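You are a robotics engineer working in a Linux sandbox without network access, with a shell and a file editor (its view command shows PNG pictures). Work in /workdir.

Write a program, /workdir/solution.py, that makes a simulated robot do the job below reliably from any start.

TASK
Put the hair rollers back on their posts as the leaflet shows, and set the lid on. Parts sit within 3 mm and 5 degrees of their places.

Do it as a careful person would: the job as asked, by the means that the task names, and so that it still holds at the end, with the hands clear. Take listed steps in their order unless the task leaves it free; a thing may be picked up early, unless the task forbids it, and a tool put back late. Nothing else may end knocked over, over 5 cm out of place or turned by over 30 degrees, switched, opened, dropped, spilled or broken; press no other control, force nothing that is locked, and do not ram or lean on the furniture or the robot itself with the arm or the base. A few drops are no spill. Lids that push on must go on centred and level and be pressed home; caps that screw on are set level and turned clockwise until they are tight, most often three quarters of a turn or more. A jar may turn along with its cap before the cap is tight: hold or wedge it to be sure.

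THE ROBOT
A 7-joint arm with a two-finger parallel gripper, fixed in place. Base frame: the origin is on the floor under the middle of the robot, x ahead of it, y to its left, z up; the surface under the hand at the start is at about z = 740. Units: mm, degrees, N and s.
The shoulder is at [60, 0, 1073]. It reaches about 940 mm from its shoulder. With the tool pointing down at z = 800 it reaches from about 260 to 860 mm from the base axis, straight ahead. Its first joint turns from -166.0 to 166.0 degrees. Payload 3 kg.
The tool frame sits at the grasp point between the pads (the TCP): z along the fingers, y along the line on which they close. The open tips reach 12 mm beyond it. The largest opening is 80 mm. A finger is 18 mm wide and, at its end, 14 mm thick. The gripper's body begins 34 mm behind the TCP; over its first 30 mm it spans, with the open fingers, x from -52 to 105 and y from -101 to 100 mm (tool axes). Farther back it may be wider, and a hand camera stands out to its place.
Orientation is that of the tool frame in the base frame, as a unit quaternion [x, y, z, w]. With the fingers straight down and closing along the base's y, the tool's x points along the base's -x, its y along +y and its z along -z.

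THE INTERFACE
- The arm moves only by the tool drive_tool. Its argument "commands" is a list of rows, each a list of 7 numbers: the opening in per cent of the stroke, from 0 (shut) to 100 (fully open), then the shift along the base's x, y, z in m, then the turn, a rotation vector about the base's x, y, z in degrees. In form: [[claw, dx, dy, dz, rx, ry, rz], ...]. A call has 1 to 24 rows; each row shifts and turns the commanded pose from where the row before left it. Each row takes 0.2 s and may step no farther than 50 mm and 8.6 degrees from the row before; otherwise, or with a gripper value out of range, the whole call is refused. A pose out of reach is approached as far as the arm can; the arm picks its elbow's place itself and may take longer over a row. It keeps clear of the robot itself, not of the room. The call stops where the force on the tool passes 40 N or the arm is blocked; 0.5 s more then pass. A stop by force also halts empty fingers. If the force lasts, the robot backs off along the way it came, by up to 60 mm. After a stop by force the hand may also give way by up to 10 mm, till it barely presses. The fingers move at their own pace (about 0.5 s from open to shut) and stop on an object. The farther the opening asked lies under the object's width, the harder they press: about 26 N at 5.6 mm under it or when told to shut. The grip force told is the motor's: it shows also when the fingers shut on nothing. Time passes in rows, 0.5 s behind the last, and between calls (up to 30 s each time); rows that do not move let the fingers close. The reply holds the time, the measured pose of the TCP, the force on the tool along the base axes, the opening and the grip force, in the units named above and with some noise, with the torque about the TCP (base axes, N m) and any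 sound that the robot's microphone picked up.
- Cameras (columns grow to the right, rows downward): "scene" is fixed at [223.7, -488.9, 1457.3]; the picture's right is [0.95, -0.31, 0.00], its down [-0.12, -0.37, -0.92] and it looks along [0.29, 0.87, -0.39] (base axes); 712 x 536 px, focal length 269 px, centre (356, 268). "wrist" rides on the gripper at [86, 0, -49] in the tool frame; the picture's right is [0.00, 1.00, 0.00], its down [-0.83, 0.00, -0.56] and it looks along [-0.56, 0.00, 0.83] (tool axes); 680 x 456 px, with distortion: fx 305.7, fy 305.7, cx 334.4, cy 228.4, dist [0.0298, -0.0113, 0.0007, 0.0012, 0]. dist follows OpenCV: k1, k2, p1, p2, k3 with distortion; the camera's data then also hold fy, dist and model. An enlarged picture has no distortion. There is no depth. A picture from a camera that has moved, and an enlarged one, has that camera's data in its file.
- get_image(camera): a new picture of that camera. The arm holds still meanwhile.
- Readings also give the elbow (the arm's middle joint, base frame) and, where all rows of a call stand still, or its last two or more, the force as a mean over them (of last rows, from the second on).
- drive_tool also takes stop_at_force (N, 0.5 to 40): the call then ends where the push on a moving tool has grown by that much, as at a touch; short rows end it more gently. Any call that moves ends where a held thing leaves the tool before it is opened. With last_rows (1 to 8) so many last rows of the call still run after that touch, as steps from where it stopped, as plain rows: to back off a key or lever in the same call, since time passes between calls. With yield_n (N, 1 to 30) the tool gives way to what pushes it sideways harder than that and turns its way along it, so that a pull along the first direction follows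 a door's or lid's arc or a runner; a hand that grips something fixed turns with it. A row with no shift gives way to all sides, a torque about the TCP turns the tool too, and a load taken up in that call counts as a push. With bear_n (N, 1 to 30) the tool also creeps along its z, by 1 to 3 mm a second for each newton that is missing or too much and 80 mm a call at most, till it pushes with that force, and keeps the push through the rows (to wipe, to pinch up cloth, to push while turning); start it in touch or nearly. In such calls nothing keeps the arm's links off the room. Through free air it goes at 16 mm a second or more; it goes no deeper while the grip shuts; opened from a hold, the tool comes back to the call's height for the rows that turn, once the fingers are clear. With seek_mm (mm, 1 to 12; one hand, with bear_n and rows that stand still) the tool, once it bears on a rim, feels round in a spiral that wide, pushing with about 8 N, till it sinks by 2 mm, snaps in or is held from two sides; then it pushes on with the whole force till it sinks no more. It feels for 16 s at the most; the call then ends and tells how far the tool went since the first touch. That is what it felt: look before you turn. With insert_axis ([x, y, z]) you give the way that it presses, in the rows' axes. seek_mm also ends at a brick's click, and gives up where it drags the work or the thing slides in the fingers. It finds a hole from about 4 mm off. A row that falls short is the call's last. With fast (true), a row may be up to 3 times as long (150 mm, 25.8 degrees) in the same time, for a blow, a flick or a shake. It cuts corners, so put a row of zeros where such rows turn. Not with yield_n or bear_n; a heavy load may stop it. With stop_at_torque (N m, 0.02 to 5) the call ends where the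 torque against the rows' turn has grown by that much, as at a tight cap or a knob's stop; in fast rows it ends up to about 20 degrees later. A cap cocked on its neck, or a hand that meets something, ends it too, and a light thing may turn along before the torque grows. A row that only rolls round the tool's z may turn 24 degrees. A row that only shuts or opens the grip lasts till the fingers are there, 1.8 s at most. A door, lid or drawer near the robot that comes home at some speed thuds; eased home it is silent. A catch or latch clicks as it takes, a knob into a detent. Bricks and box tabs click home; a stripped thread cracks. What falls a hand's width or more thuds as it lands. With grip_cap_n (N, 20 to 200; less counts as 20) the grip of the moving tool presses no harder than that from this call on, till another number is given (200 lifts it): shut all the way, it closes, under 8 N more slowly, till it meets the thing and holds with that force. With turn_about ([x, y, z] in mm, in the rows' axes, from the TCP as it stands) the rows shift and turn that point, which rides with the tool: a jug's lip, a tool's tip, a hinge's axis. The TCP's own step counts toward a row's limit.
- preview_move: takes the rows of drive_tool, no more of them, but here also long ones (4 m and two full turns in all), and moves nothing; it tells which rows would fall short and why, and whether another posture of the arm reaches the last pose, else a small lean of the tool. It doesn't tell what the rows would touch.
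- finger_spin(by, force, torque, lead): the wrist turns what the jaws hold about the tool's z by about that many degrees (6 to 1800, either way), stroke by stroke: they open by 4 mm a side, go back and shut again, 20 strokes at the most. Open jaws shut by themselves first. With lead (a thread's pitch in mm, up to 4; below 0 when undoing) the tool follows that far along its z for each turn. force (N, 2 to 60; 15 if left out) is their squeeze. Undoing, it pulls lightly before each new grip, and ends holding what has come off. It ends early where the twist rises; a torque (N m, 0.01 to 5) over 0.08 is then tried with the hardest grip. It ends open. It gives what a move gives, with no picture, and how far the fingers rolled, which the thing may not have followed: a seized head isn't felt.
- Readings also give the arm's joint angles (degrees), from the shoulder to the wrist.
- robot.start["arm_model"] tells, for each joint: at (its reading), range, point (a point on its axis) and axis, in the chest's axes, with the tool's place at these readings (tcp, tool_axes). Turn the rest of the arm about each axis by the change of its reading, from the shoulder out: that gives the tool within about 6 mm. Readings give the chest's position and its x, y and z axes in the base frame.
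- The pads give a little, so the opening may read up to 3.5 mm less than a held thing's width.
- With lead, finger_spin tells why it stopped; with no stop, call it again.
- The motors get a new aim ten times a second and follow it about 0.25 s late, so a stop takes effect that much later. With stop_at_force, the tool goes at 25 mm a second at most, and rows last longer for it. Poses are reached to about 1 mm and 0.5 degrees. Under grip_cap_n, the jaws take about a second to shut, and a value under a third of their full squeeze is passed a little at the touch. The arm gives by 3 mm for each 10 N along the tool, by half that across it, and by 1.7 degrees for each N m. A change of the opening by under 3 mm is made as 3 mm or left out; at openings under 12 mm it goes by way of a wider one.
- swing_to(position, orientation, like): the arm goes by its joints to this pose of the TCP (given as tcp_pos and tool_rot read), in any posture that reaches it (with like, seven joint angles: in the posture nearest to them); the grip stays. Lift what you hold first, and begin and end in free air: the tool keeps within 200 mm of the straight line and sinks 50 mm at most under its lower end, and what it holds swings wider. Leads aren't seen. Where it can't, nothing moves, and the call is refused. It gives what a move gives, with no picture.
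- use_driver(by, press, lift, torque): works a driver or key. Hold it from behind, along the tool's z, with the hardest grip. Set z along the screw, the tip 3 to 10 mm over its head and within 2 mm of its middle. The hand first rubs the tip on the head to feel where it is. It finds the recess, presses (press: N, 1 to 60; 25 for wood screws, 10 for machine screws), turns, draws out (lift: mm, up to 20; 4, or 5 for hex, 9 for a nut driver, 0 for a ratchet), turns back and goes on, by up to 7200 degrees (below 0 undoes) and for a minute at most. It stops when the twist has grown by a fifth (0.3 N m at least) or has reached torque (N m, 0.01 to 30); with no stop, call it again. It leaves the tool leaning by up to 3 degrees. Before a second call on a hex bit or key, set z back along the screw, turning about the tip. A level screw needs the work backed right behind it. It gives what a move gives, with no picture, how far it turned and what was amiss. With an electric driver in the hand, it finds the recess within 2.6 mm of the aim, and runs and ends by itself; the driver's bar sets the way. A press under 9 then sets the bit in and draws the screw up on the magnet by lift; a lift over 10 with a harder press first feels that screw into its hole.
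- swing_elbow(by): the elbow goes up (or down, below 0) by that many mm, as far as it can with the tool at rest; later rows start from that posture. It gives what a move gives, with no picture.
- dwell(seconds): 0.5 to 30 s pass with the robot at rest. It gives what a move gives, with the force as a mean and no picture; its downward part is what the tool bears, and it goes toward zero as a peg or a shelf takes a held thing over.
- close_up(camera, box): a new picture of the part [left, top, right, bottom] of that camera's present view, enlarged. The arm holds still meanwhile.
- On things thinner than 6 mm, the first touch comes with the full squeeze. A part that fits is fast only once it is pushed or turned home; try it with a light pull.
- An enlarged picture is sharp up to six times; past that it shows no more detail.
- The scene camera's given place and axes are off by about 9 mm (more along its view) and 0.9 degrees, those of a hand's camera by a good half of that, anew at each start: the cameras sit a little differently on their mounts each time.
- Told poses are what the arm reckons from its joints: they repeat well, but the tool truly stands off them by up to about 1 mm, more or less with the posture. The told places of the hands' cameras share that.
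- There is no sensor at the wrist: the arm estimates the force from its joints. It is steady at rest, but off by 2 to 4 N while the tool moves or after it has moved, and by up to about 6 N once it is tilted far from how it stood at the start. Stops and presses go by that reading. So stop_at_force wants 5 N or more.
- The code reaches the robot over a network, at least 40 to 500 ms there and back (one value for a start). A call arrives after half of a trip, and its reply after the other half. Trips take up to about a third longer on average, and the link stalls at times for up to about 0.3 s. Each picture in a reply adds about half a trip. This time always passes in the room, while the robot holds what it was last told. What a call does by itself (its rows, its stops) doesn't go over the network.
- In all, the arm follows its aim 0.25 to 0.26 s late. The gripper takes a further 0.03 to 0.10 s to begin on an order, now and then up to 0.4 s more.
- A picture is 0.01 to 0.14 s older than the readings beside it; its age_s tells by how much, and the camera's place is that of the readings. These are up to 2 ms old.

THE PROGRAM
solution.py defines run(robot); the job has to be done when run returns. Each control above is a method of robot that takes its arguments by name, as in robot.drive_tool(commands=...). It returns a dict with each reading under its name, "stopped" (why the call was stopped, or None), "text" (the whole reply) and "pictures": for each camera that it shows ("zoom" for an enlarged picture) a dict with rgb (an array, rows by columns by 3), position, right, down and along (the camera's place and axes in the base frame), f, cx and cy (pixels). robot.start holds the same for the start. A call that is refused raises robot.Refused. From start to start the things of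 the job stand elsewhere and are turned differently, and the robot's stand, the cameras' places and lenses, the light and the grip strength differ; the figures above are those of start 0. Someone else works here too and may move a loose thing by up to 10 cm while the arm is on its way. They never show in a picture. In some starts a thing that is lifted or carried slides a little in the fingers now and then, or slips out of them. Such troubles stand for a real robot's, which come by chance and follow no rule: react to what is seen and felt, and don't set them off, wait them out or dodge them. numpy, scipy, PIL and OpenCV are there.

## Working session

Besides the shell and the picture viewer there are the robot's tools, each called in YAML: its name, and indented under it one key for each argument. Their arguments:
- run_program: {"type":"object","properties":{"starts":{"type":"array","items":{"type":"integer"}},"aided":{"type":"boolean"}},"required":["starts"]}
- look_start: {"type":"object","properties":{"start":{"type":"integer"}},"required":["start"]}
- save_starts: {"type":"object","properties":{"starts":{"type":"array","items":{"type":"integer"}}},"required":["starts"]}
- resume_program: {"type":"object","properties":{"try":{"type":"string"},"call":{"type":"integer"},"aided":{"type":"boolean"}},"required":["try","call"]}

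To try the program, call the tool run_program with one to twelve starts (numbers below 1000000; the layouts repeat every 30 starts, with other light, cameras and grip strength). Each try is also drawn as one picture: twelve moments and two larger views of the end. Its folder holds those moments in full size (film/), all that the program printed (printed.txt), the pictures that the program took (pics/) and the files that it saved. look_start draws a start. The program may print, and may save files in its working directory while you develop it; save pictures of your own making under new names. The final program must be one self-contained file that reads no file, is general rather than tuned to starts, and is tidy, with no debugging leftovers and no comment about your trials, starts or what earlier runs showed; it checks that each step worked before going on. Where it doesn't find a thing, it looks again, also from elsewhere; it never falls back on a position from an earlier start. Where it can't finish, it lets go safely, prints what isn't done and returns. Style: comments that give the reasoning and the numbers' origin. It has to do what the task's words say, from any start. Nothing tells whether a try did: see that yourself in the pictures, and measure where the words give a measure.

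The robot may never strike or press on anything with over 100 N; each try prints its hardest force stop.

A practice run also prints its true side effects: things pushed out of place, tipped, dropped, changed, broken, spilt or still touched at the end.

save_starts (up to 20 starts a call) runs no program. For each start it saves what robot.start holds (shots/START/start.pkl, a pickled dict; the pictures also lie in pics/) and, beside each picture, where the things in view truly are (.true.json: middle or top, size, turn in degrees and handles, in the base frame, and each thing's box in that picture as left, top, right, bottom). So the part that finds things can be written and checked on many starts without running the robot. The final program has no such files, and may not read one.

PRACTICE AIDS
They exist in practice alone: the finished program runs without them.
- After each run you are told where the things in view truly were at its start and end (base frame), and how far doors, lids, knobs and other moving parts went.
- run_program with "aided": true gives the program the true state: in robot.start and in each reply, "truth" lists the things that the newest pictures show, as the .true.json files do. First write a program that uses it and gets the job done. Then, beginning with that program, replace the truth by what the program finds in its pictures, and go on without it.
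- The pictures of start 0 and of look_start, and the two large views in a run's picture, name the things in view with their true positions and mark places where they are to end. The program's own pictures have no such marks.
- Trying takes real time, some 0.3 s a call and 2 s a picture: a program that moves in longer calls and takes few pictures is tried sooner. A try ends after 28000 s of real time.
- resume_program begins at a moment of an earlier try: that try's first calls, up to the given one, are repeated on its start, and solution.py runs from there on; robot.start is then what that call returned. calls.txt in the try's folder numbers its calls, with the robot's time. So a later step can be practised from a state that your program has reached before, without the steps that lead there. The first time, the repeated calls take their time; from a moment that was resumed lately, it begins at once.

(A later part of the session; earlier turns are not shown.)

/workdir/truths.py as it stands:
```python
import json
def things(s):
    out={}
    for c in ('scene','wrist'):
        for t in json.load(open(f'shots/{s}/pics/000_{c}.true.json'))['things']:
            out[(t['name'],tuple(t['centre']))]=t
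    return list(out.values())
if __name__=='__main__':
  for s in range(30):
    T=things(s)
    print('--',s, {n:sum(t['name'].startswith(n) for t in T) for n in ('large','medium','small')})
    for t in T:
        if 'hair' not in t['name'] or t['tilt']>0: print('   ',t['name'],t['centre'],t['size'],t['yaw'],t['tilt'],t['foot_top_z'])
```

View /workdir/v/scene0.png

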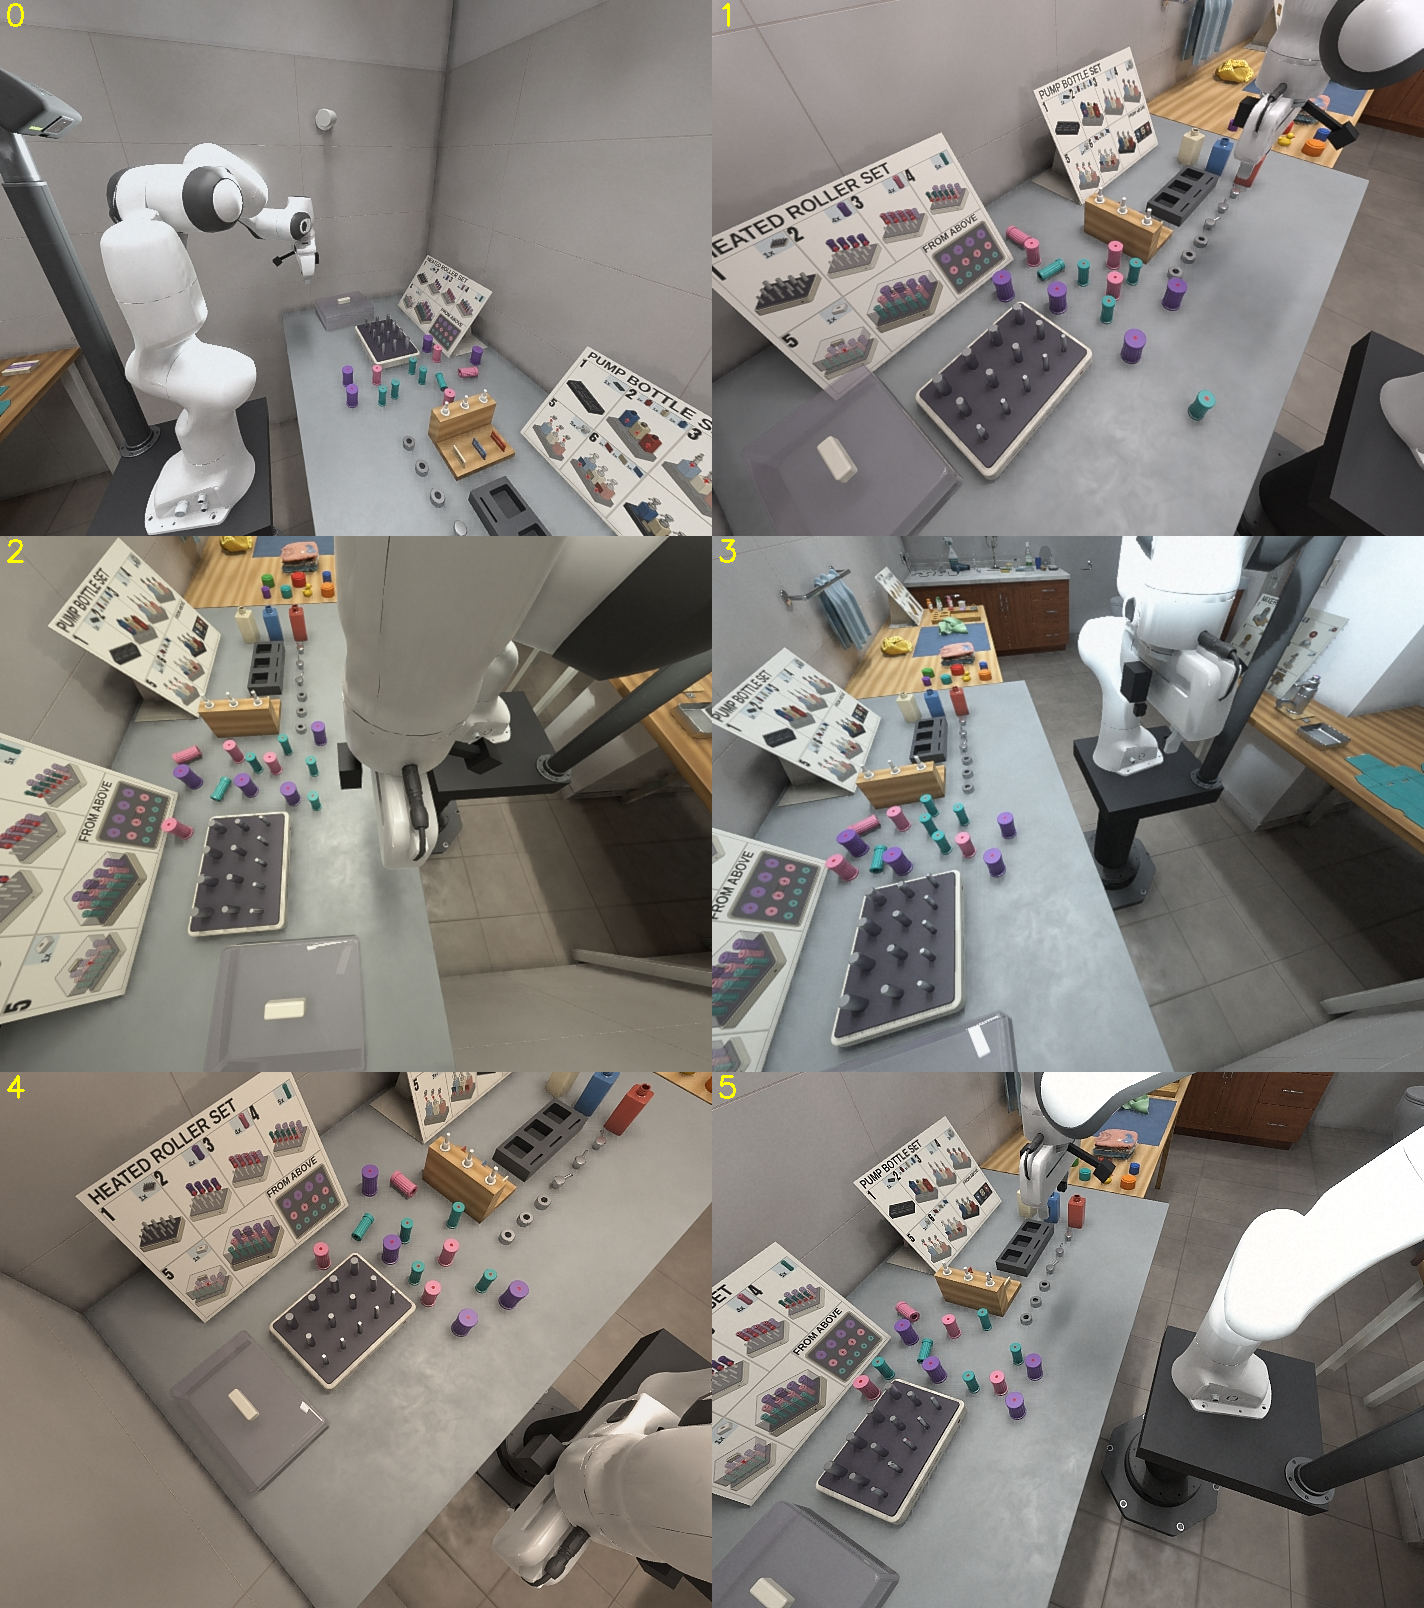

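View /workdir/v/scene2.png

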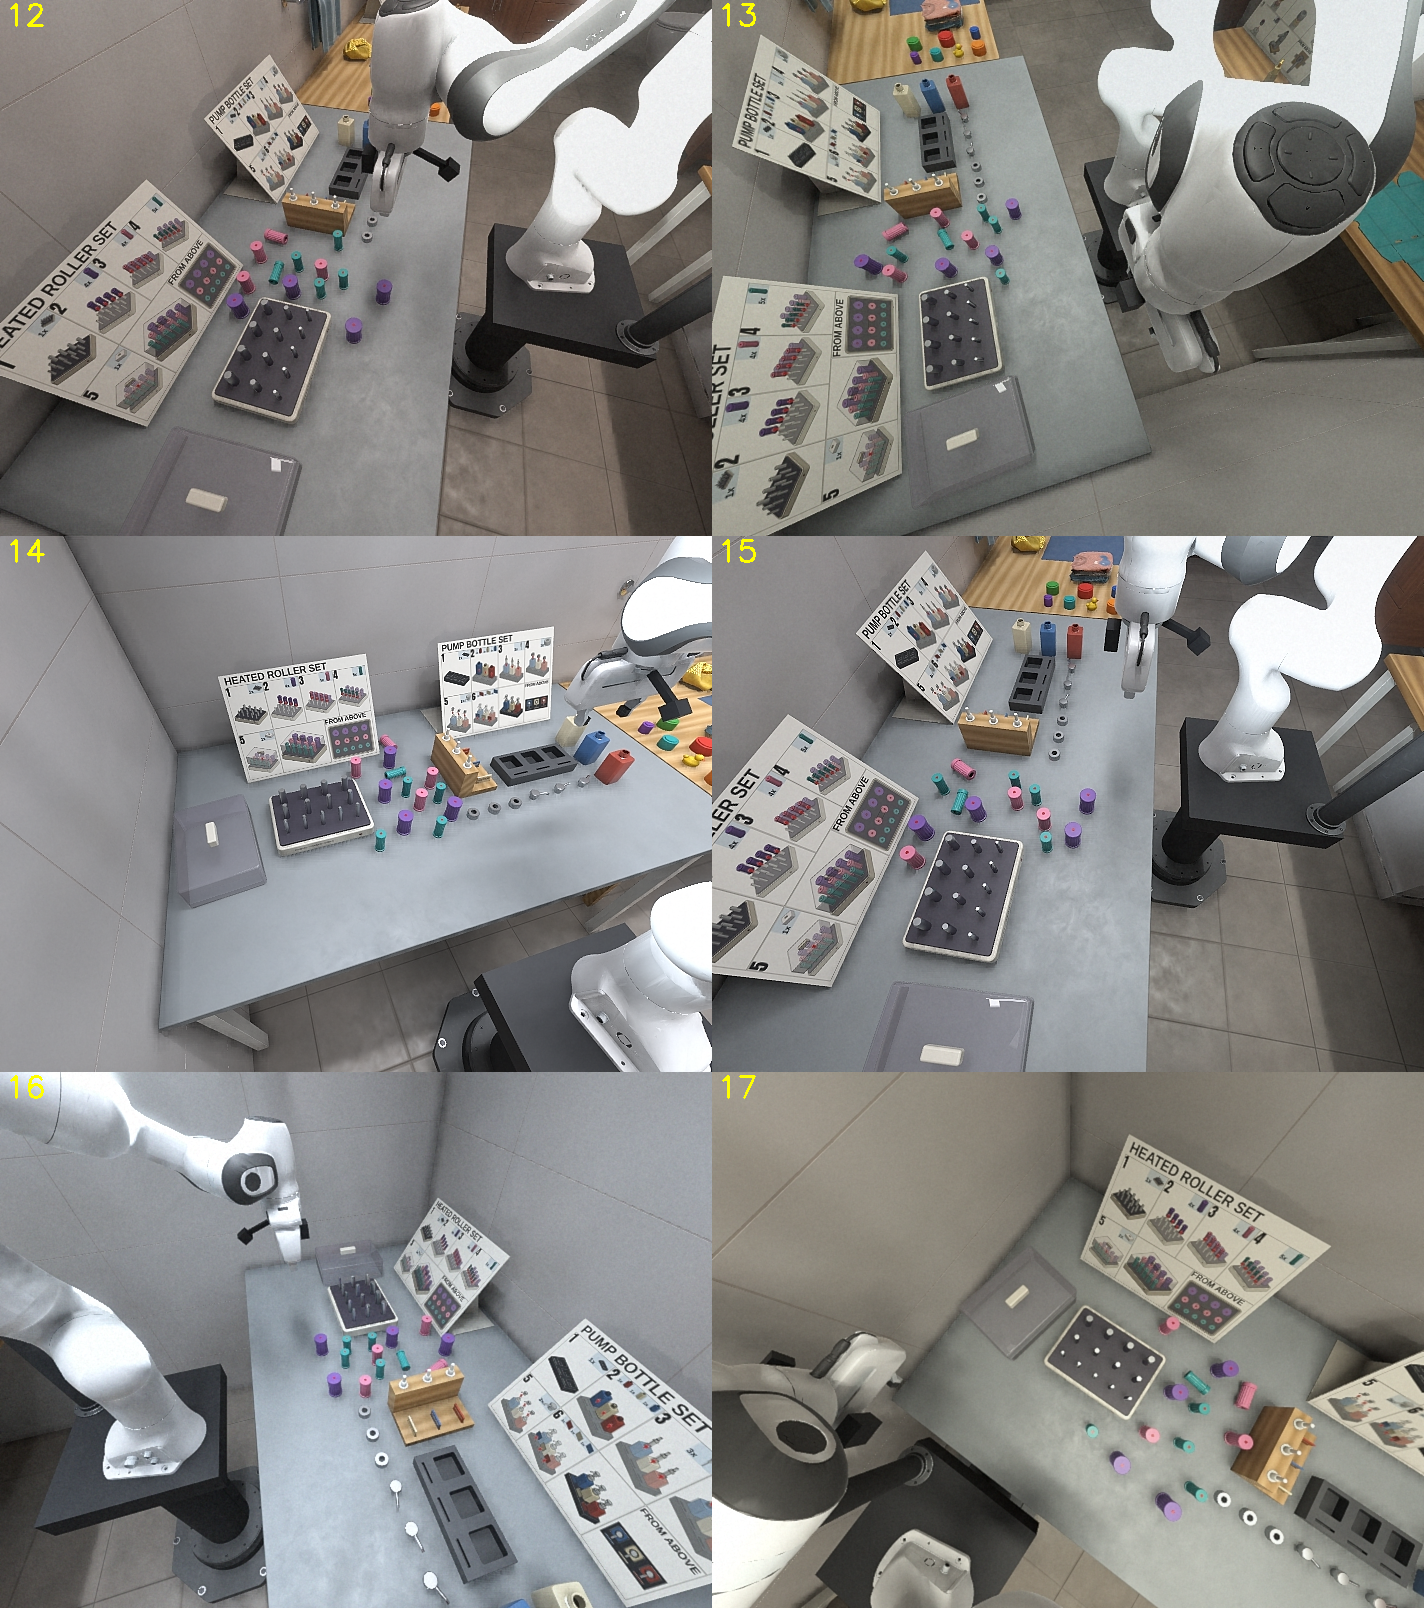

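```bash
cd /workdir; cat > solution.py <<'E'
import numpy as np, pickle
from scipy.spatial.transform import Rotation as R
def run(robot):
    s=robot.start
    print(s.keys())
    for box in ([0,130,160,250],[130,130,310,290],[0,230,160,400],[130,220,310,350],[200,290,390,490],[285,215,365,300],[20,360,260,536]):
        r=robot.close_up(camera='scene',box=box)
        z=r['pictures']['zoom']
        print(box,{k:(v.shape if k=='rgb' else v) for k,v in z.items()})
    print(r['text'])
    r=robot.drive_tool(commands=[[100,0,0.04,0.01,0,0,0]]*8)
    print(r.keys(), r['pictures'].keys()); print(r['text'])
    r=robot.get_image(camera='wrist')
    print(r['text']); print(r.get('truth'))
    r=robot.close_up(camera='wrist',box=[250,150,450,300])
    z=r['pictures']['zoom']
    print({k:(v.shape if k=='rgb' else v) for k,v in z.items()})
    r=robot.preview_move(commands=[[100,0.45,-0.1,-0.3,0,0,0]])
    print(r)
E
```

```text
(no output)
```

run_program:
  starts: [1]
  aided: true

```text
start 1: the program ran to its end; ended at 4 s after 11 calls; force stops 0; side effects: none; picture: runs/004_start1/film.png
truly, at the start (base frame, mm): large hair roller middle [497.0, 204.0, 771.0], turned 57.0 degrees; large hair roller middle [494.0, 53.0, 771.0], turned 63.0 degrees; large hair roller middle [671.0, 207.0, 771.0], turned 63.0 degrees; large hair roller middle [778.0, 253.0, 771.0], turned 88.0 degrees; medium hair roller middle [600.0, 112.0, 771.0], turned 28.0 degrees; medium hair roller middle [649.0, 38.0, 771.0], turned 100.0 degrees; medium hair roller middle [797.0, 145.0, 771.0], turned 83.0 degrees; medium hair roller middle [873.0, 116.0, 755.0], turned 88.0 degrees; small hair roller middle [359.0, 225.0, 771.0], turned 66.0 degrees;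 small hair roller middle [577.0, 168.0, 771.0], turned 81.0 degrees; small hair roller middle [589.0, 52.0, 771.0], turned -116.0 degrees; small hair roller middle [671.0, 122.0, 771.0], turned 85.0 degrees; small hair roller middle [743.0, 145.0, 752.0], turned -11.0 degrees; clear lid middle [698.0, 612.0, 789.0], turned -1.0 degrees; white pump middle [618.0, -30.0, 812.0], turned 90.0 degrees; screw collar middle [524.0, -86.0, 748.0], turned 90.0 degrees
truly, at the end (base frame, mm): large hair roller middle [497.0, 204.0, 771.0], turned 57.0 degrees; large hair roller middle [494.0, 53.0, 771.0], turned 63.0 degrees; large hair roller middle [671.0, 207.0, 771.0], turned 63.0 degrees; large hair roller middle [778.0, 253.0, 771.0], turned 88.0 degrees; medium hair roller middle [600.0, 112.0, 771.0], turned 28.0 degrees; medium hair roller middle [649.0, 38.0, 771.0], turned 100.0 degrees; medium hair roller middle [797.0, 145.0, 771.0], turned 83.0 degrees; medium hair roller middle [873.0, 116.0, 755.0], turned 88.0 degrees; small hair roller middle [359.0, 225.0, 771.0], turned 66.0 degrees; small hair roller middle [577.0, 168.0, 771.0], turned 81.0 degrees; small hair roller middle [589.0, 52.0, 771.0], turned -116.0 degrees; small hair roller middle [671.0, 122.0, 771.0], turned 85.0 degrees; small hair roller middle [743.0, 145.0, 752.0], turned -11.0 degrees; clear lid middle [698.0, 612.0, 789.0], turned -1.0 degrees; roller heater middle [635.0, 380.0, 784.0], turned -90.0 degrees; white pump middle [618.0, -30.0, 812.0], turned 90.0 degrees
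'would fall short': 'row 1 (row 1: the arm is stretched; short by 91.0 mm and 0.0 degrees; no clear posture reaches the last pose from here)', 'truth': [{'name': 'large hair roller', 'centre': [497.0, 204.0, 771.0], 'size': [38.0, 36.0, 62.0], 'yaw': 57.0, 'tilt': 0, 'foot_top_z': [740.0, 802.0]}, {'name': 'large hair roller', 'centre': [494.0, 53.0, 771.0], 'size': [38.0, 36.0, 62.0], 'yaw': 63.0, 'tilt': 0, 'foot_top_z': [740.0, 802.0]}, {'name': 'large hair roller', 'centre': [671.0, 207.0, 771.0], 'size': [38.0, 36.0, 62.0], 'yaw': 63.0, 'tilt': 0, 'foot_top_z': [740.0, 802.0]}, {'name': 'large hair roller', 'centre': [778.0, 253.0, 771.0], 'size': [38.0, 36.0, 62.0], 'yaw': 88.0, 'tilt': 0, 'foot_top_z': [740.0, 802.0]}, {'name': 'medium hair roller', 'centre': [600.0, 112.0, 771.0], 'size': [32.0, 30.0, 62.0], 'yaw': 28.0, 'tilt': 0, 'foot_top_z': [740.0, 802.0]}, {'name': 'medium hair roller', 'centre': [649.0, 38.0, 771.0], 'size': [32.0, 30.0, 62.0], 'yaw': 100.0, 'tilt': 0, 'foot_top_z': [740.0, 802.0]}, {'name': 'medium hair roller', 'centre': [797.0, 145.0, 771.0], 'size': [32.0, 30.0, 62.0], 'yaw': 83.0, 'tilt': 0, 'foot_top_z': [740.0, 802.0]}, {'name': 'medium hair roller', 'centre': [873.0, 116.0, 755.0], 'size': [32.0, 30.0, 62.0], 'yaw': 88.0, 'tilt': 90, 'foot_top_z': [740.0, 770.0]}, {'name': 'small hair roller', 'centre': [359.0, 225.0, 771.0], 'size': [26.0, 25.0, 62.0], 'yaw': 66.0, 'tilt': 0, 'foot_top_z': [740.0, 802.0]}, {'name': 'small hair roller', 'centre': [577.0, 168.0, 771.0], 'size': [26.0, 25.0, 62.0], 'yaw': 81.0, 'tilt': 0, 'foot_top_z': [740.0, 802.0]}, {'name': 'small hair roller', 'centre': [589.0, 52.0, 771.0], 'size': [26.0, 25.0, 62.0], 'yaw': -116.0, 'tilt': 0, 'foot_top_z': [740.0, 802.0]}, {'name': 'small hair roller', 'centre':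 [671.0, 122.0, 771.0], 'size': [26.0, 25.0, 62.0], 'yaw': 85.0, 'tilt': 0, 'foot_top_z': [740.0, 802.0]}, {'name': 'small hair roller', 'centre': [743.0, 145.0, 752.0], 'size': [26.0, 25.0, 62.0], 'yaw': -11.0, 'tilt': 90, 'foot_top_z': [740.0, 765.0]}, {'name': 'clear lid', 'centre': [698.0, 612.0, 789.0], 'size': [241.0, 177.0, 98.0], 'yaw': -1.0, 'tilt': 0, 'foot_top_z': [740.0, 838.0]}, {'name': 'roller heater', 'centre': [635.0, 380.0, 784.0], 'size': [250.0, 186.0, 89.0], 'yaw': -90.0, 'tilt': 0, 'foot_top_z': [740.0, 829.0]}, {'name': 'white pump', 'centre': [618.0, -30.0, 812.0], 'size': [22.0, 22.0, 124.0], 'yaw': 90.0, 'tilt': 0, 'foot_top_z': [750.0, 874.0]}], 'pictures': {}}
```

```bash
cd /workdir; ls -R runs/004_start1; cut -c1-700 runs/004_start1/printed.txt | head -60; cat runs/004_start1/calls.txt | cut -c1-200
```

```text
runs/004_start1:
calls.txt
film
film.png
pics
printed.txt
solution.py

runs/004_start1/film:
00_0s.png
01_0s.png
02_0s.png
03_0s.png
04_0s.png
05_0s.png
06_4s.png
07_4s.png
08_4s.png
09_4s.png
10_4s.png
11_4s.png

runs/004_start1/pics:
000_scene.json
000_scene.png
000_wrist.json
000_wrist.png
001_zoom.json
001_zoom.png
002_zoom.json
002_zoom.png
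003_zoom.json
003_zoom.png
004_zoom.json
004_zoom.png
005_zoom.json
005_zoom.png
006_zoom.json
006_zoom.png
007_zoom.json
007_zoom.png
009_wrist.json
009_wrist.png
010_zoom.json
010_zoom.png
dict_keys(['stopped', 'text', 'time', 'tcp_pos', 'tool_rot', 'force', 'torque', 'gripper_width', 'grasp_force', 'joint angles', 'elbow', 'chest position', 'chest axes', 'truth', 'pictures', 'arm_model'])
[0, 130, 160, 250] {'position': array([ 405.3,  493.3, 1292.7]), 'right': array([-0.7822, -0.623 ,  0.    ]), 'down': array([-0.4666,  0.5858, -0.6627]), 'along': array([ 0.4129, -0.5184, -0.7489]), 'f': 1487.5, 'cx': 1584.2, 'cy': 615.1, 'age_s': 0.078, 'rgb': (536, 712, 3)}
[130, 130, 310, 290] {'position': array([ 405.3,  493.3, 1292.7]), 'right': array([-0.7822, -0.623 ,  0.    ]), 'down': array([-0.4666,  0.5858, -0.6627]), 'along': array([ 0.4129, -0.5184, -0.7489]), 'f': 1119.8, 'cx': 811.6, 'cy': 462.3, 'age_s': 0.087, 'rgb': (536, 712, 3)}
[0, 230, 160, 400] {'position': array([ 405.3,  493.3, 1292.7]), 'right': array([-0.7822, -0.623 ,  0.    ]), 'down': array([-0.4666,  0.5858, -0.6627]), 'along': array([ 0.4129, -0.5184, -0.7489]), 'f': 1053.9, 'cx': 1122.4, 'cy': 119.8, 'age_s': 0.106, 'rgb': (536, 712, 3)}
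[130, 220, 310, 350] {'position': array([ 405.3,  493.3, 1292.7]), 'right': array([-0.7822, -0.623 ,  0.    ]), 'down': array([-0.4666,  0.5858, -0.6627]), 'along': array([ 0.4129, -0.5184, -0.7489]), 'f': 1322.2, 'cx': 894.0, 'cy': 200.8, 'age_s': 0.048, 'rgb': (536, 712, 3)}
[200, 290, 390, 490] {'position': array([ 405.3,  493.3, 1292.7]), 'right': array([-0.7822, -0.623 ,  0.    ]), 'down': array([-0.4666,  0.5858, -0.6627]), 'along': array([ 0.4129, -0.5184, -0.7489]), 'f': 895.8, 'cx': 519.5, 'cy': -59.0, 'age_s': 0.104, 'rgb': (536, 712, 3)}
[285, 215, 365, 300] {'position': array([ 405.3,  493.3, 1292.7]), 'right': array([-0.7822, -0.623 ,  0.    ]), 'down': array([-0.4666,  0.5858, -0.6627]), 'along': array([ 0.4129, -0.5184, -0.7489]), 'f': 2107.9, 'cx': 551.5, 'cy': 334.2, 'age_s': 0.067, 'rgb': (536, 712, 3)}
[20, 360, 260, 536] {'position': array([ 405.3,  493.3, 1292.7]), 'right': array([-0.7822, -0.623 ,  0.    ]), 'down': array([-0.4666,  0.5858, -0.6627]), 'along': array([ 0.4129, -0.5184, -0.7489]), 'f': 991.7, 'cx': 996.8, 'cy': -259.1, 'age_s': 0.076, 'rgb': (536, 712, 3)}
2.97 times; it has an f, cx and cy of its own
dict_keys(['stopped', 'text', 'time', 'tcp_pos', 'tool_rot', 'force', 'torque', 'gripper_width', 'grasp_force', 'joint angles', 'elbow', "joints allow a turn about the tool's z of", 'chest position', 'chest axes', 'truth', 'pictures']) dict_keys([])
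time: 3.8
tcp_pos: [476.9, 231.0, 1094.9]
tool_rot: [0.0, 1.0, -0.001, -0.001]
force: [-1.2, -0.9, 0.2]
torque: [0.0, -0.05, 0.03]
gripper_width: 79.9
grasp_force: 0.0
joint angles: [15.5, -13.4, 12.7, 129.5, 3.3, 63.7, 26.4]
elbow: [59.9, 19.2, 1398.9]
joints allow a turn about the tool's z of: [90.0, -240.0]
chest position: [-0.2, -0.0, 1073.2]
chest axes: [[1.0, 0.0001, 0.0001], [-0.0001, 1.0, 0.0001], [-0.0001, -0.0001, 1.0]]
taken
[{'name': 'large hair roller', 'centre': [497.0, 204.0, 771.0], 'size': [38.0, 36.0, 62.0], 'yaw': 57.0, 'tilt': 0, 'foot_top_z': [740.0, 802.0]}, {'name': 'large hair roller', 'centre': [494.0, 53.0, 771.0], 'size': [38.0, 36.0, 62.0], 'yaw': 63.0, 'tilt': 0, 'foot_top_z': [740.0, 802.0]}, {'name': 'large hair roller', 'centre': [671.0, 207.0, 771.0], 'size': [38.0, 36.0, 62.0], 'yaw': 63.0, 'tilt': 0, 'foot_top_z': [740.0, 802.0]}, {'name': 'large hair roller', 'centre': [778.0, 253.0, 771.0], 'size': [38.0, 36.0, 62.0], 'yaw': 88.0, 'tilt': 0, 'foot_top_z': [740.0, 802.0]}, {'name': 'medium hair roller', 'centre': [600.0, 112.0, 771.0], 'size': [32.0, 30.0, 62.0], 'yaw': 28.0, 'tilt': 0, 
{'position': array([ 391.1,  230.4, 1144.7]), 'right': array([ 1.7e-03,  1.0e+00, -1.0e-04]), 'down': array([ 0.8279, -0.0013,  0.561 ]), 'along': array([ 0.561 , -0.001 , -0.8279]), 'f': 930.1, 'cx': 293.2, 'cy': 238.1, 'age_s': 0.05, 'rgb': (455, 680, 3)}
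{'stopped': None, 'text': 'would fall short: row 1 (row 1: the arm is stretched; short by 91.0 mm and 0.0 degrees; no clear posture reaches the last pose from here)', 'would fall short': 'row 1 (row 1: the arm is stretched; short by 91.0 mm and 0.0 degrees; no clear posture reaches the last pose from here)', 'truth': [{'name': 'large hair roller', 'centre': [497.0, 204.0, 771.0], 'size': [38.0, 36.0, 62.0], 'yaw': 57.0, 'tilt': 0, 'foot_top_z': [740.0, 802.0]}, {'name': 'large hair roller', 'centre': [494.0, 53.0, 771.0], 'size': [38.0, 36.0, 62.0], 'yaw': 63.0, 'tilt': 0, 'foot_top_z': [740.0, 802.0]}, {'name': 'large hair roller', 'centre': [671.0, 207.0, 771.0], 'size': [38.0, 36.0, 62.0]
1 0.1 s close_up
2 0.3 s close_up
3 0.5 s close_up
4 0.7 s close_up
5 0.9 s close_up
6 1.2 s close_up
7 1.4 s close_up
8 3.8 s drive_tool
9 4.0 s get_image
10 4.2 s close_up
11 4.4 s preview_move
```

```bash
cd /workdir; cat > mont.py <<'E'
import sys, cv2, numpy as np
# usage: mont.py out cols scale files...
out,cols,sc=sys.argv[1],int(sys.argv[2]),float(sys.argv[3])
ims=[cv2.imread(f) for f in sys.argv[4:]]
H=max(i.shape[0] for i in ims); W=max(i.shape[1] for i in ims)
T=[]
for f,i in zip(sys.argv[4:],ims):
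    c=np.zeros((H,W,3),np.uint8); c[:i.shape[0],:i.shape[1]]=i
    c=cv2.resize(c,None,fx=sc,fy=sc,interpolation=cv2.INTER_AREA)
    cv2.putText(c,f.split('/')[-1][:-4],(3,14),0,0.45,(0,255,255),1)
    T.append(c)
while len(T)%cols: T.append(np.zeros_like(T[0]))
cv2.imwrite(out,np.vstack([np.hstack(T[i:i+cols]) for i in range(0,len(T),cols)]))
E
P=runs/004_start1/pics; python3 mont.py v/a.png 2 1 $P/00[1-6]_zoom.png
```

```text
(no output)
```

View /workdir/v/a.png

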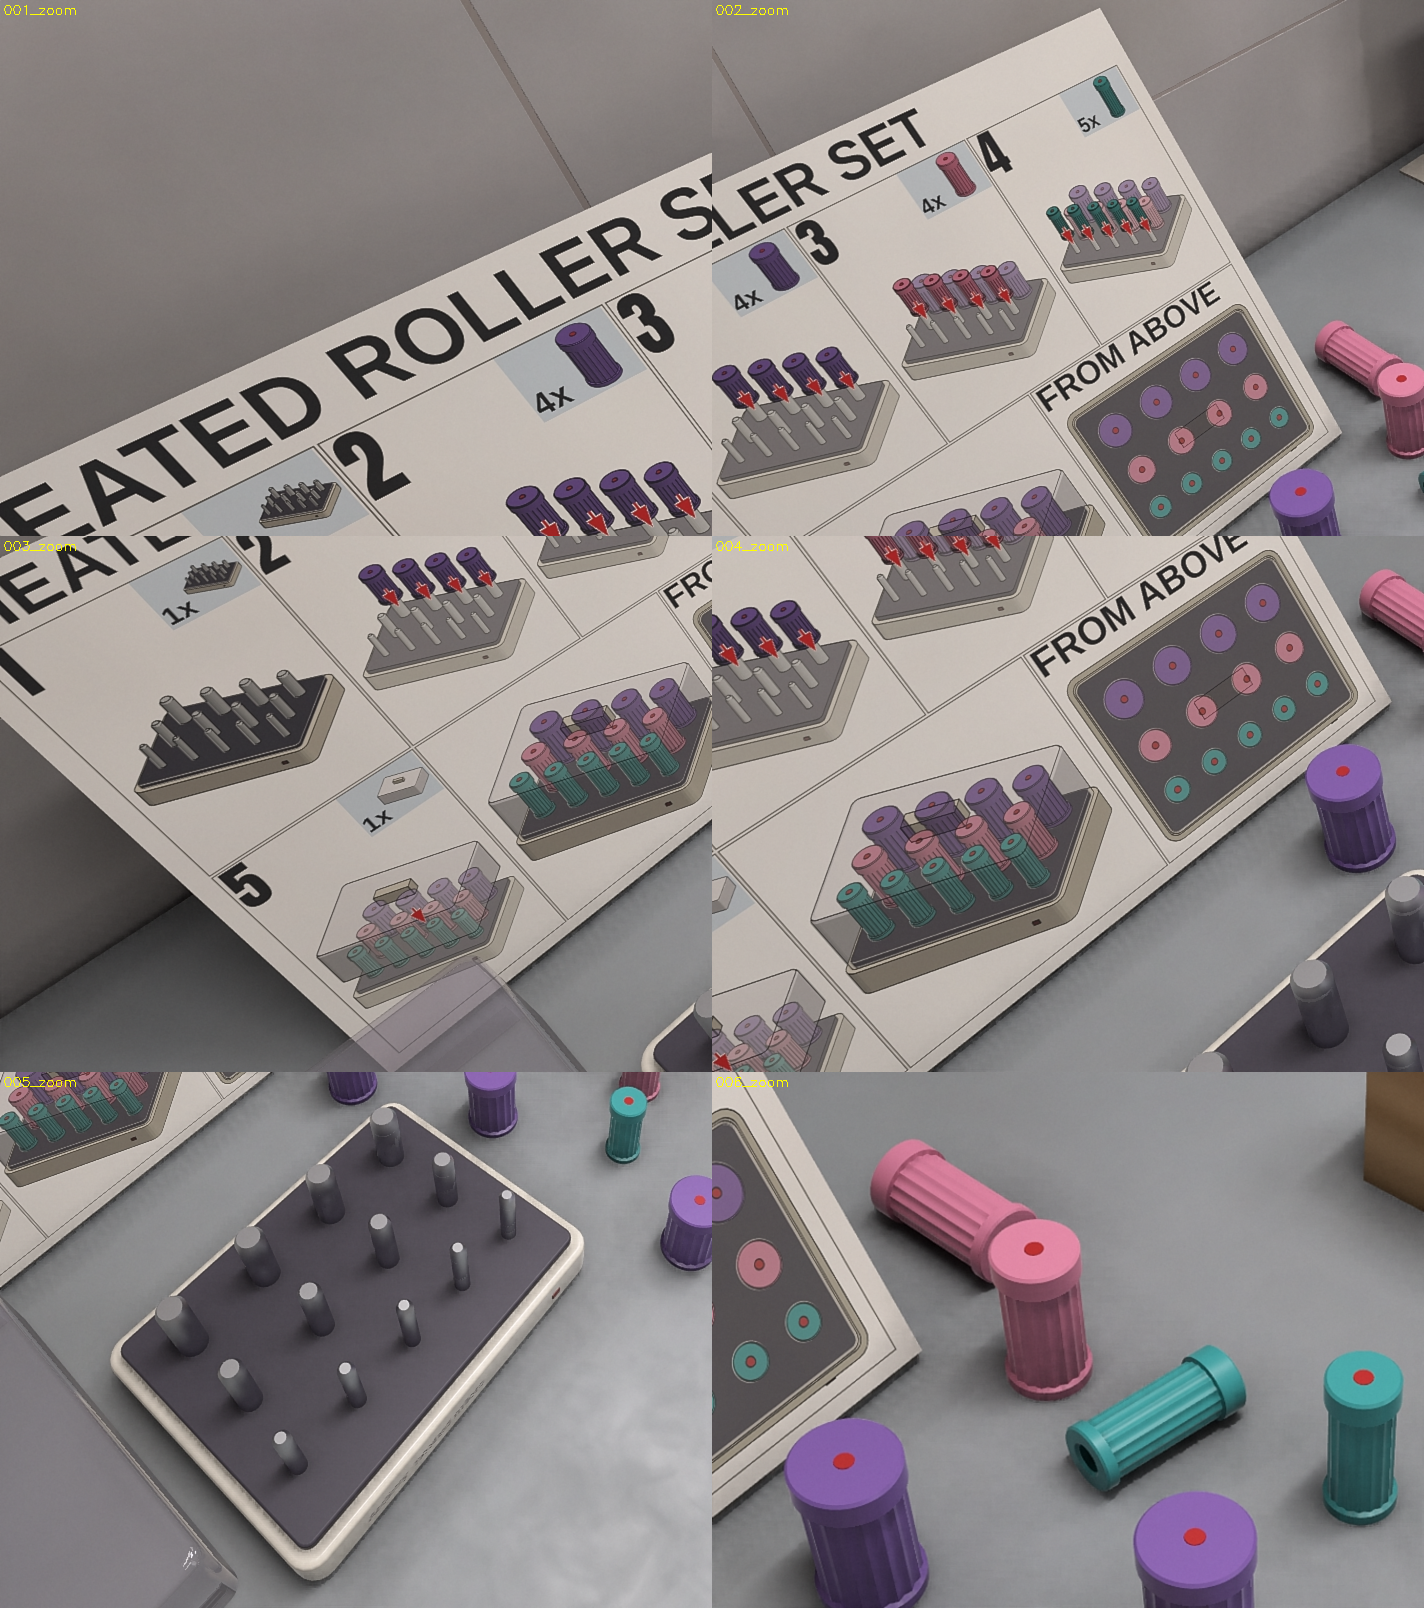

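```bash
cd /workdir
cat > solution.py <<'E'
import numpy as np, pickle
from scipy.spatial.transform import Rotation as R
DOWN=R.from_quat([0,1,0,0])
def ori(yaw,lean=0):
    return R.from_euler('z',yaw,degrees=True)*R.from_euler('y',-lean,degrees=True)*DOWN
def run(robot):
    s=robot.start
    st={'p':np.array(s['tcp_pos']),'R':R.from_quat(s['tool_rot']),'r':s}
    log=[]
    def go(p,Rt,claw=100):
        p=np.array(p,float)
        d=p-st['p']; rv=(Rt*st['R'].inv()).as_rotvec(degrees=True)
        n=int(max(1,np.ceil(np.linalg.norm(d)/45),np.ceil(np.linalg.norm(rv)/8)))
        rows=[[claw,*(d/n/1000),*(rv/n)]]*n
        while rows:
            r=robot.drive_tool(commands=[list(map(float,x)) for x in rows[:24]]); rows=rows[24:]
        st.update(p=p,R=Rt,r=r)
        print(p,np.round(np.array(r['tcp_pos'])-p,1),np.round((R.from_quat(r['tool_rot'])*Rt.inv()).as_rotvec(degrees=True),2),r['joint angles'],r['stopped'],r['force'],r['gripper_width'])
    def shot(box=None):
        r=robot.get_image(camera='wrist') if box is None else robot.close_up(camera='wrist',box=box)
        if len(log)<2: print(r.keys())
        log.append((st['r'],r))
    for p,yaw,lean in [([520,120,1000],0,0),([640,120,1000],0,-15),([640,120,950],-60,0),([640,120,950],60,0),([600,380,950],0,0),([680,380,960],0,-20),([635,380,950],80,0),([635,380,950],-60,0),([600,560,950],40,0),([600,500,950],80,0),([600,500,900],0,0)]:
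        go(p,ori(yaw,lean)); shot(); shot([170,60,510,288])
    go([780,120,900],ori(0,0)); shot(); shot([170,130,510,358])
    for c in (50,25,0):
        go([780,120,900],ori(0,0),c); shot(); shot([230,290,450,440])
    go([500,300,1000],ori(0,0));
    go([500,300,1000],ori(0,30)); shot()
    go([500,300,1000],ori(45,30)); shot()
    go([500,300,1000],ori(-35,30)); shot()
    pickle.dump((s,log),open('log.pkl','wb'))
    print('done')
E
```

```text
(no output)
```

run_program:
  starts: [1]

```text
start 1: the program ran to its end; ended at 49 s after 52 calls; force stops 0; side effects: none; picture: runs/005_start1/film.png
truly, at the start (base frame, mm): large hair roller middle [497.0, 204.0, 771.0], turned 57.0 degrees; large hair roller middle [494.0, 53.0, 771.0], turned 63.0 degrees; large hair roller middle [671.0, 207.0, 771.0], turned 63.0 degrees; large hair roller middle [778.0, 253.0, 771.0], turned 88.0 degrees; medium hair roller middle [600.0, 112.0, 771.0], turned 28.0 degrees; medium hair roller middle [649.0, 38.0, 771.0], turned 100.0 degrees; medium hair roller middle [797.0, 145.0, 771.0], turned 83.0 degrees; medium hair roller middle [873.0, 116.0, 755.0], turned 88.0 degrees; small hair roller middle [359.0, 225.0, 771.0], turned 66.0 degrees; small hair roller middle [577.0, 168.0, 771.0], turned 81.0 degrees; small hair roller middle [589.0, 52.0, 771.0], turned -116.0 degrees; small hair roller middle [671.0, 122.0, 771.0], turned 85.0 degrees; small hair roller middle [743.0, 145.0, 752.0], turned -11.0 degrees; clear lid middle [698.0, 612.0, 789.0], turned -1.0 degrees; white pump middle [618.0, -30.0, 812.0], turned 90.0 degrees; screw collar middle [524.0, -86.0, 748.0], turned 90.0 degrees
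truly, at the end (base frame, mm): large hair roller middle [497.0, 204.0, 771.0], turned 57.0 degrees; large hair roller middle [494.0, 53.0, 771.0], turned 63.0 degrees; large hair roller middle [671.0, 207.0, 771.0], turned 63.0 degrees; large hair roller middle [778.0, 253.0, 771.0], turned 88.0 degrees; medium hair roller middle [600.0, 112.0, 771.0], turned 28.0 degrees; medium hair roller middle [649.0, 38.0, 771.0], turned 100.0 degrees; medium hair roller middle [797.0, 145.0, 771.0], turned 83.0 degrees; medium hair roller middle [873.0, 116.0, 755.0], turned 88.0 degrees; small hair roller middle [359.0, 225.0, 771.0], turned 66.0 degrees; small hair roller middle [577.0, 168.0, 771.0], turned 81.0 degrees; small hair roller middle [589.0, 52.0, 771.0], turned -116.0 degrees; small hair roller middle [671.0, 122.0, 771.0], turned 85.0 degrees; small hair roller middle [743.0, 145.0, 752.0], turned -11.0 degrees; clear lid middle [698.0, 612.0, 789.0], turned -1.0 degrees; roller heater middle [635.0, 380.0, 784.0], turned -90.0 degrees; white pump middle [618.0, -30.0, 812.0], turned 90.0 degrees
  120. 1000.] [-0.8  0.1 -0.8] [-0.23  0.23 -0.11] [11.4, -6.9, 3.3, 137.9, 0.4, 49.3, 14.5] None [0.1, -0.1, 0.0] 79.9
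dict_keys(['stopped', 'text', 'taken', 'pictures'])
dict_keys(['stopped', 'text', '2.01 times; it has an f, cx and cy of its own', 'pictures'])
[ 640.  120. 1000.] [-0.2 -0.7  0.1] [0.01 0.06 0.11] [9.3, 20.0, 1.7, 99.8, 2.3, 75.1, 9.9] None [-0.3, 0.5, -0.2] 79.9
[640. 120. 950.] [-0.6 -0.4  1. ] [ 0.06  0.1  -0.41] [16.8, 15.6, -5.4, 116.7, 2.1, 47.7, 70.5] None [0.7, 0.0, 0.7] 79.9
[640. 120. 950.] [-0.4 -0.4  0.9] [-0.06  0.1   0.  ] [3.2, 15.8, 8.8, 116.6, -3.3, 47.9, -46.1] None [0.3, 0.0, -0.7] 79.9
[600. 380. 950.] [-0.3 -0.6  0.4] [-0.34  0.11 -0.23] [28.6, 26.7, 7.5, 99.9, -4.4, 54.0, 38.1] None [1.2, -1.0, -0.9] 79.9
[680. 380. 960.] [ 0.2 -0.5  1.3] [-0.13  0.17 -0.09] [24.8, 58.6, 8.9, 41.9, 2.5, 97.4, 30.7] None [0.5, -0.5, -1.0] 79.9
[635. 380. 950.] [-0.3 -0.5  0.9] [-0.41 -0.05  0.02] [17.2, 33.0, 19.8, 91.6, -13.0, 57.9, -39.0] None [0.3, 0.4, -0.9] 79.9
[635. 380. 950.] [-0.4 -0.1  0.1] [-0.1   0.06 -0.26] [36.1, 31.5, -3.2, 92.0, 2.0, 56.7, 92.6] None [0.3, -0.2, -0.3] 79.9
[600. 560. 950.] [-0.7 -1.6 -0.4] [-0.15  0.07 -0.01] [38.0, 52.5, 14.4, 57.3, -12.1, 71.7, 10.8] None [0.4, -0.9, -1.0] 79.9
[600. 500. 950.] [-0.8 -0.8  1. ] [-0.03 -0.32 -0.23] [27.6, 42.3, 21.2, 76.6, -16.0, 63.9, -29.0] None [-0.1, 1.0, -1.0] 79.9
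[600. 500. 900.] [-0.9 -0.8  0.5] [-0.11  0.   -0.23] [37.7, 44.0, 6.9, 78.6, -5.7, 57.8, 46.0] None [0.6, 0.1, 0.2] 79.9
[780. 120. 900.] [-0.7 -1.2  0.8] [0.11 0.23 0.11] [7.8, 42.8, 2.0, 80.4, -1.4, 57.0, 10.0] None [0.8, 0.2, -1.0] 79.9
[780. 120. 900.] [-0.7 -1.3  1. ] [0.   0.11 0.  ] [7.9, 42.7, 1.9, 80.5, -1.6, 56.9, 10.2] None [0.6, -0.2, -1.1] 40.0
[780. 120. 900.] [-0.7 -1.3  1. ] [0.   0.11 0.  ] [7.9, 42.7, 1.9, 80.5, -1.6, 56.9, 10.2] None [0.4, 0.0, -0.9] 20.0
[780. 120. 900.] [-0.7 -1.3  1. ] [0.   0.11 0.  ] [7.9, 42.7, 1.9, 80.5, -1.6, 56.9, 10.2] None [0.6, 0.0, -0.9] 0.0
[ 500.  300. 1000.] [-1.1 -0.9  0.4] [ 0.11 -0.34 -0.11] [23.3, 1.9, 11.0, 127.4, -0.5, 50.5, 34.8] None [1.7, -0.5, -0.8] 79.9
[ 500.  300. 1000.] [-0.6 -1.4  1.6] [-0.14  0.09  0.08] [20.5, -4.4, 13.8, 141.7, -42.8, 23.0, 71.4] None [1.2, -1.1, 0.0] 79.9
[ 500.  300. 1000.] [-0.3 -0.6  1.8] [ 0.17 -0.01 -0.18] [44.3, -4.8, -7.7, 146.6, 24.5, 9.1, -31.6] None [0.8, 0.4, -0.7] 79.9
[ 500.  300. 1000.] [-0.3 -0.9  1.3] [-0.05  0.11 -0.21] [20.4, 0.6, 20.6, 131.6, -41.0, 48.1, 104.3] None [0.4, -0.6, -1.9] 79.9
done
```

```bash
cd /workdir; P=runs/005_start1/pics; ls runs/005_start1; ls $P | grep png | tr '\n' ' '; python3 mont.py v/a.png 2 1 $P/005_wrist.png $P/017_wrist.png $P/018_zoom.png $P/026_wrist.png $P/036_zoom.png $P/039_zoom.png
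```

```text
calls.txt
film
film.png
log.pkl
pics
printed.txt
solution.py
000_scene.png 000_wrist.png 002_wrist.png 003_zoom.png 005_wrist.png 006_zoom.png 009_wrist.png 010_zoom.png 012_wrist.png 013_zoom.png 016_wrist.png 017_zoom.png 019_wrist.png 020_zoom.png 023_wrist.png 024_zoom.png 026_wrist.png 027_zoom.png 030_wrist.png 031_zoom.png 034_wrist.png 035_zoom.png 037_wrist.png 038_zoom.png 041_wrist.png 042_zoom.png 044_wrist.png 045_zoom.png 047_wrist.png 048_zoom.png 050_wrist.png 051_zoom.png 055_wrist.png 057_wrist.png 060_wrist.png [ WARN:0@0.024] global loadsave.cpp:275 findDecoder imread_('runs/005_start1/pics/017_wrist.png'): can't open/read file: check file path/integrity
[ WARN:0@0.024] global loadsave.cpp:275 findDecoder imread_('runs/005_start1/pics/018_zoom.png'): can't open/read file: check file path/integrity
[ WARN:0@0.035] global loadsave.cpp:275 findDecoder imread_('runs/005_start1/pics/036_zoom.png'): can't open/read file: check file path/integrity
[ WARN:0@0.035] global loadsave.cpp:275 findDecoder imread_('runs/005_start1/pics/039_zoom.png'): can't open/read file: check file path/integrity
Traceback (most recent call last):
  File "/workdir/mont.py", line 5, in <module>
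    H=max(i.shape[0] for i in ims); W=max(i.shape[1] for i in ims)
  File "/workdir/mont.py", line 5, in <genexpr>
    H=max(i.shape[0] for i in ims); W=max(i.shape[1] for i in ims)
          ^^^^^^^
AttributeError: 'NoneType' object has no attribute 'shape'
```

View /workdir/v/a.png

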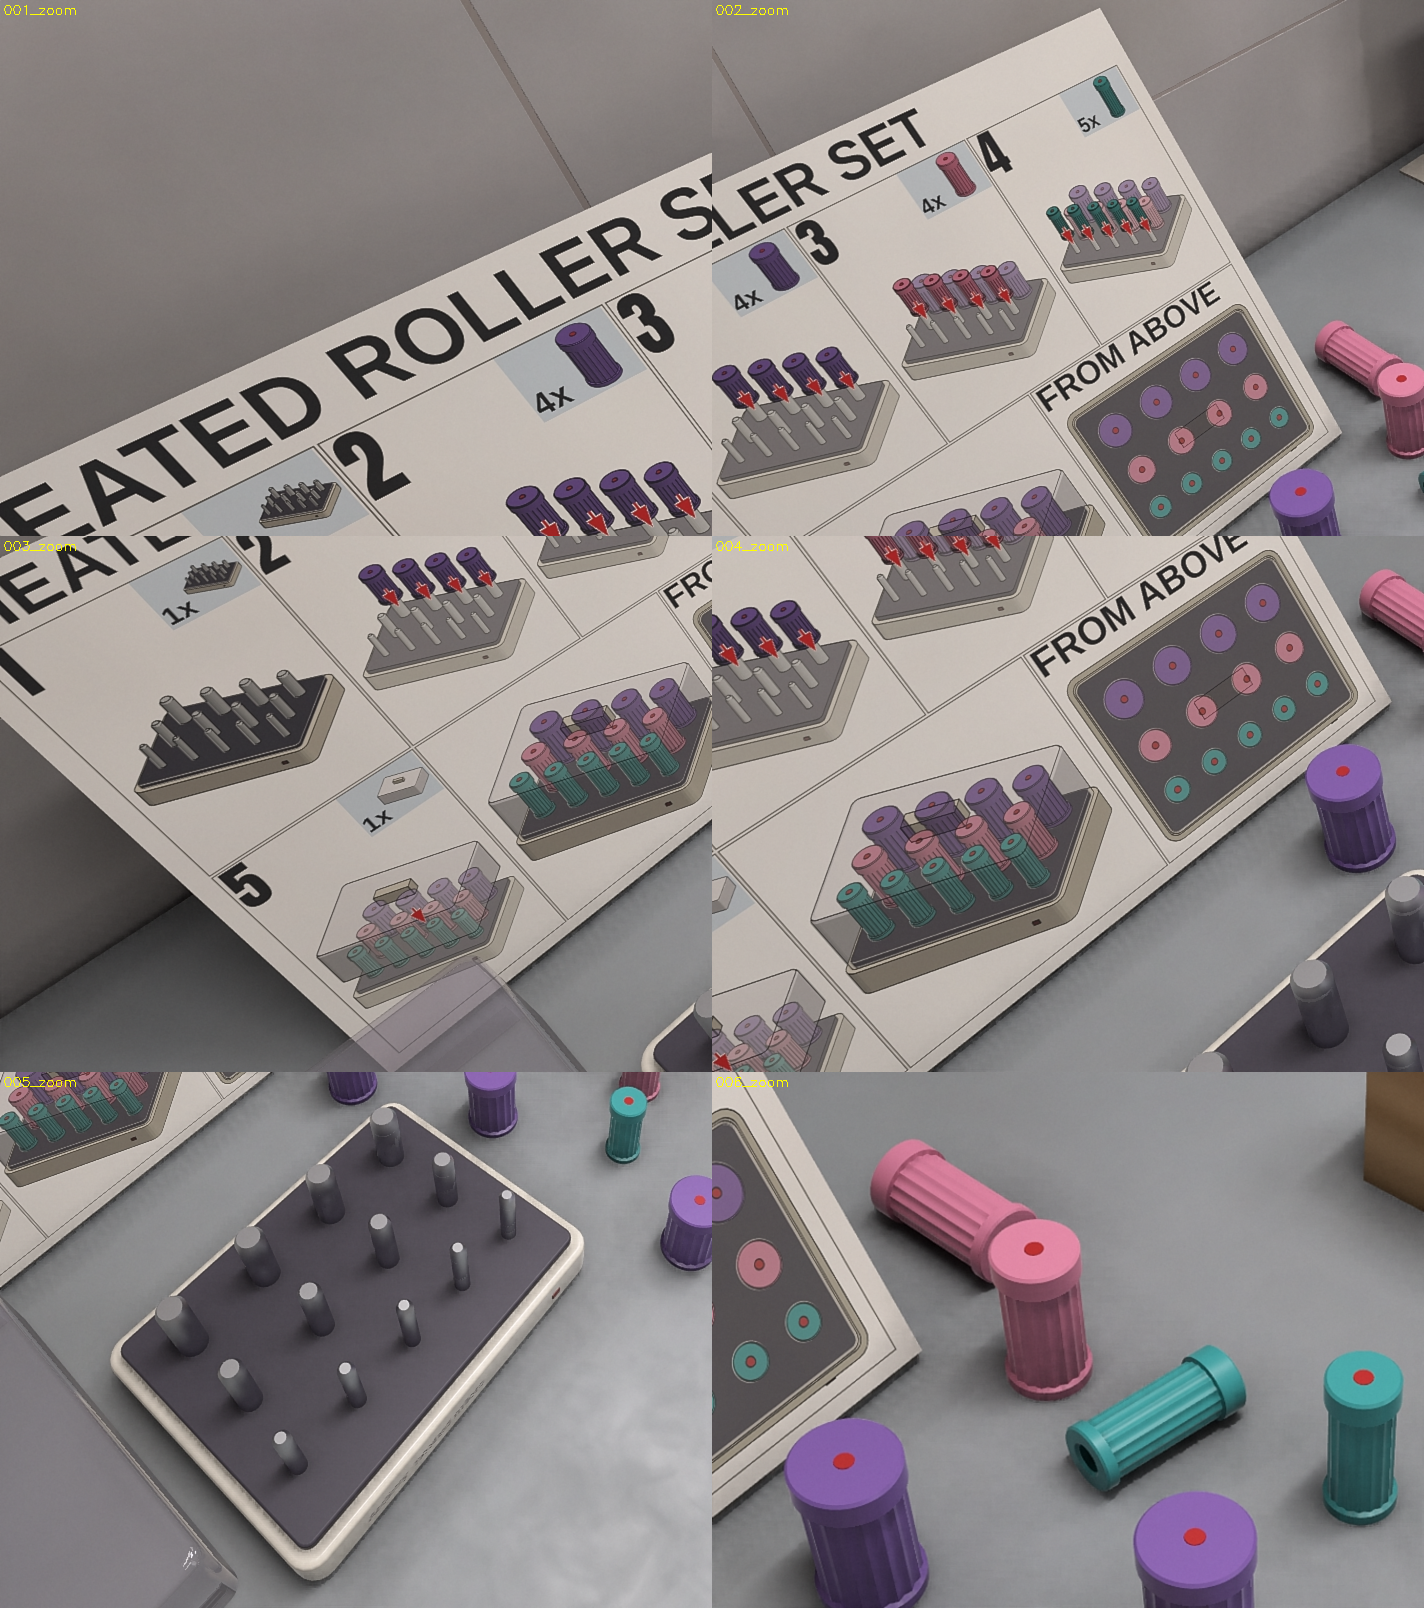

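```bash
cd /workdir; P=runs/005_start1/pics; python3 mont.py v/b.png 2 1 $P/005_wrist.png $P/020_zoom.png $P/030_wrist.png $P/035_zoom.png $P/042_zoom.png $P/047_wrist.png
```

```text
(no output)
```

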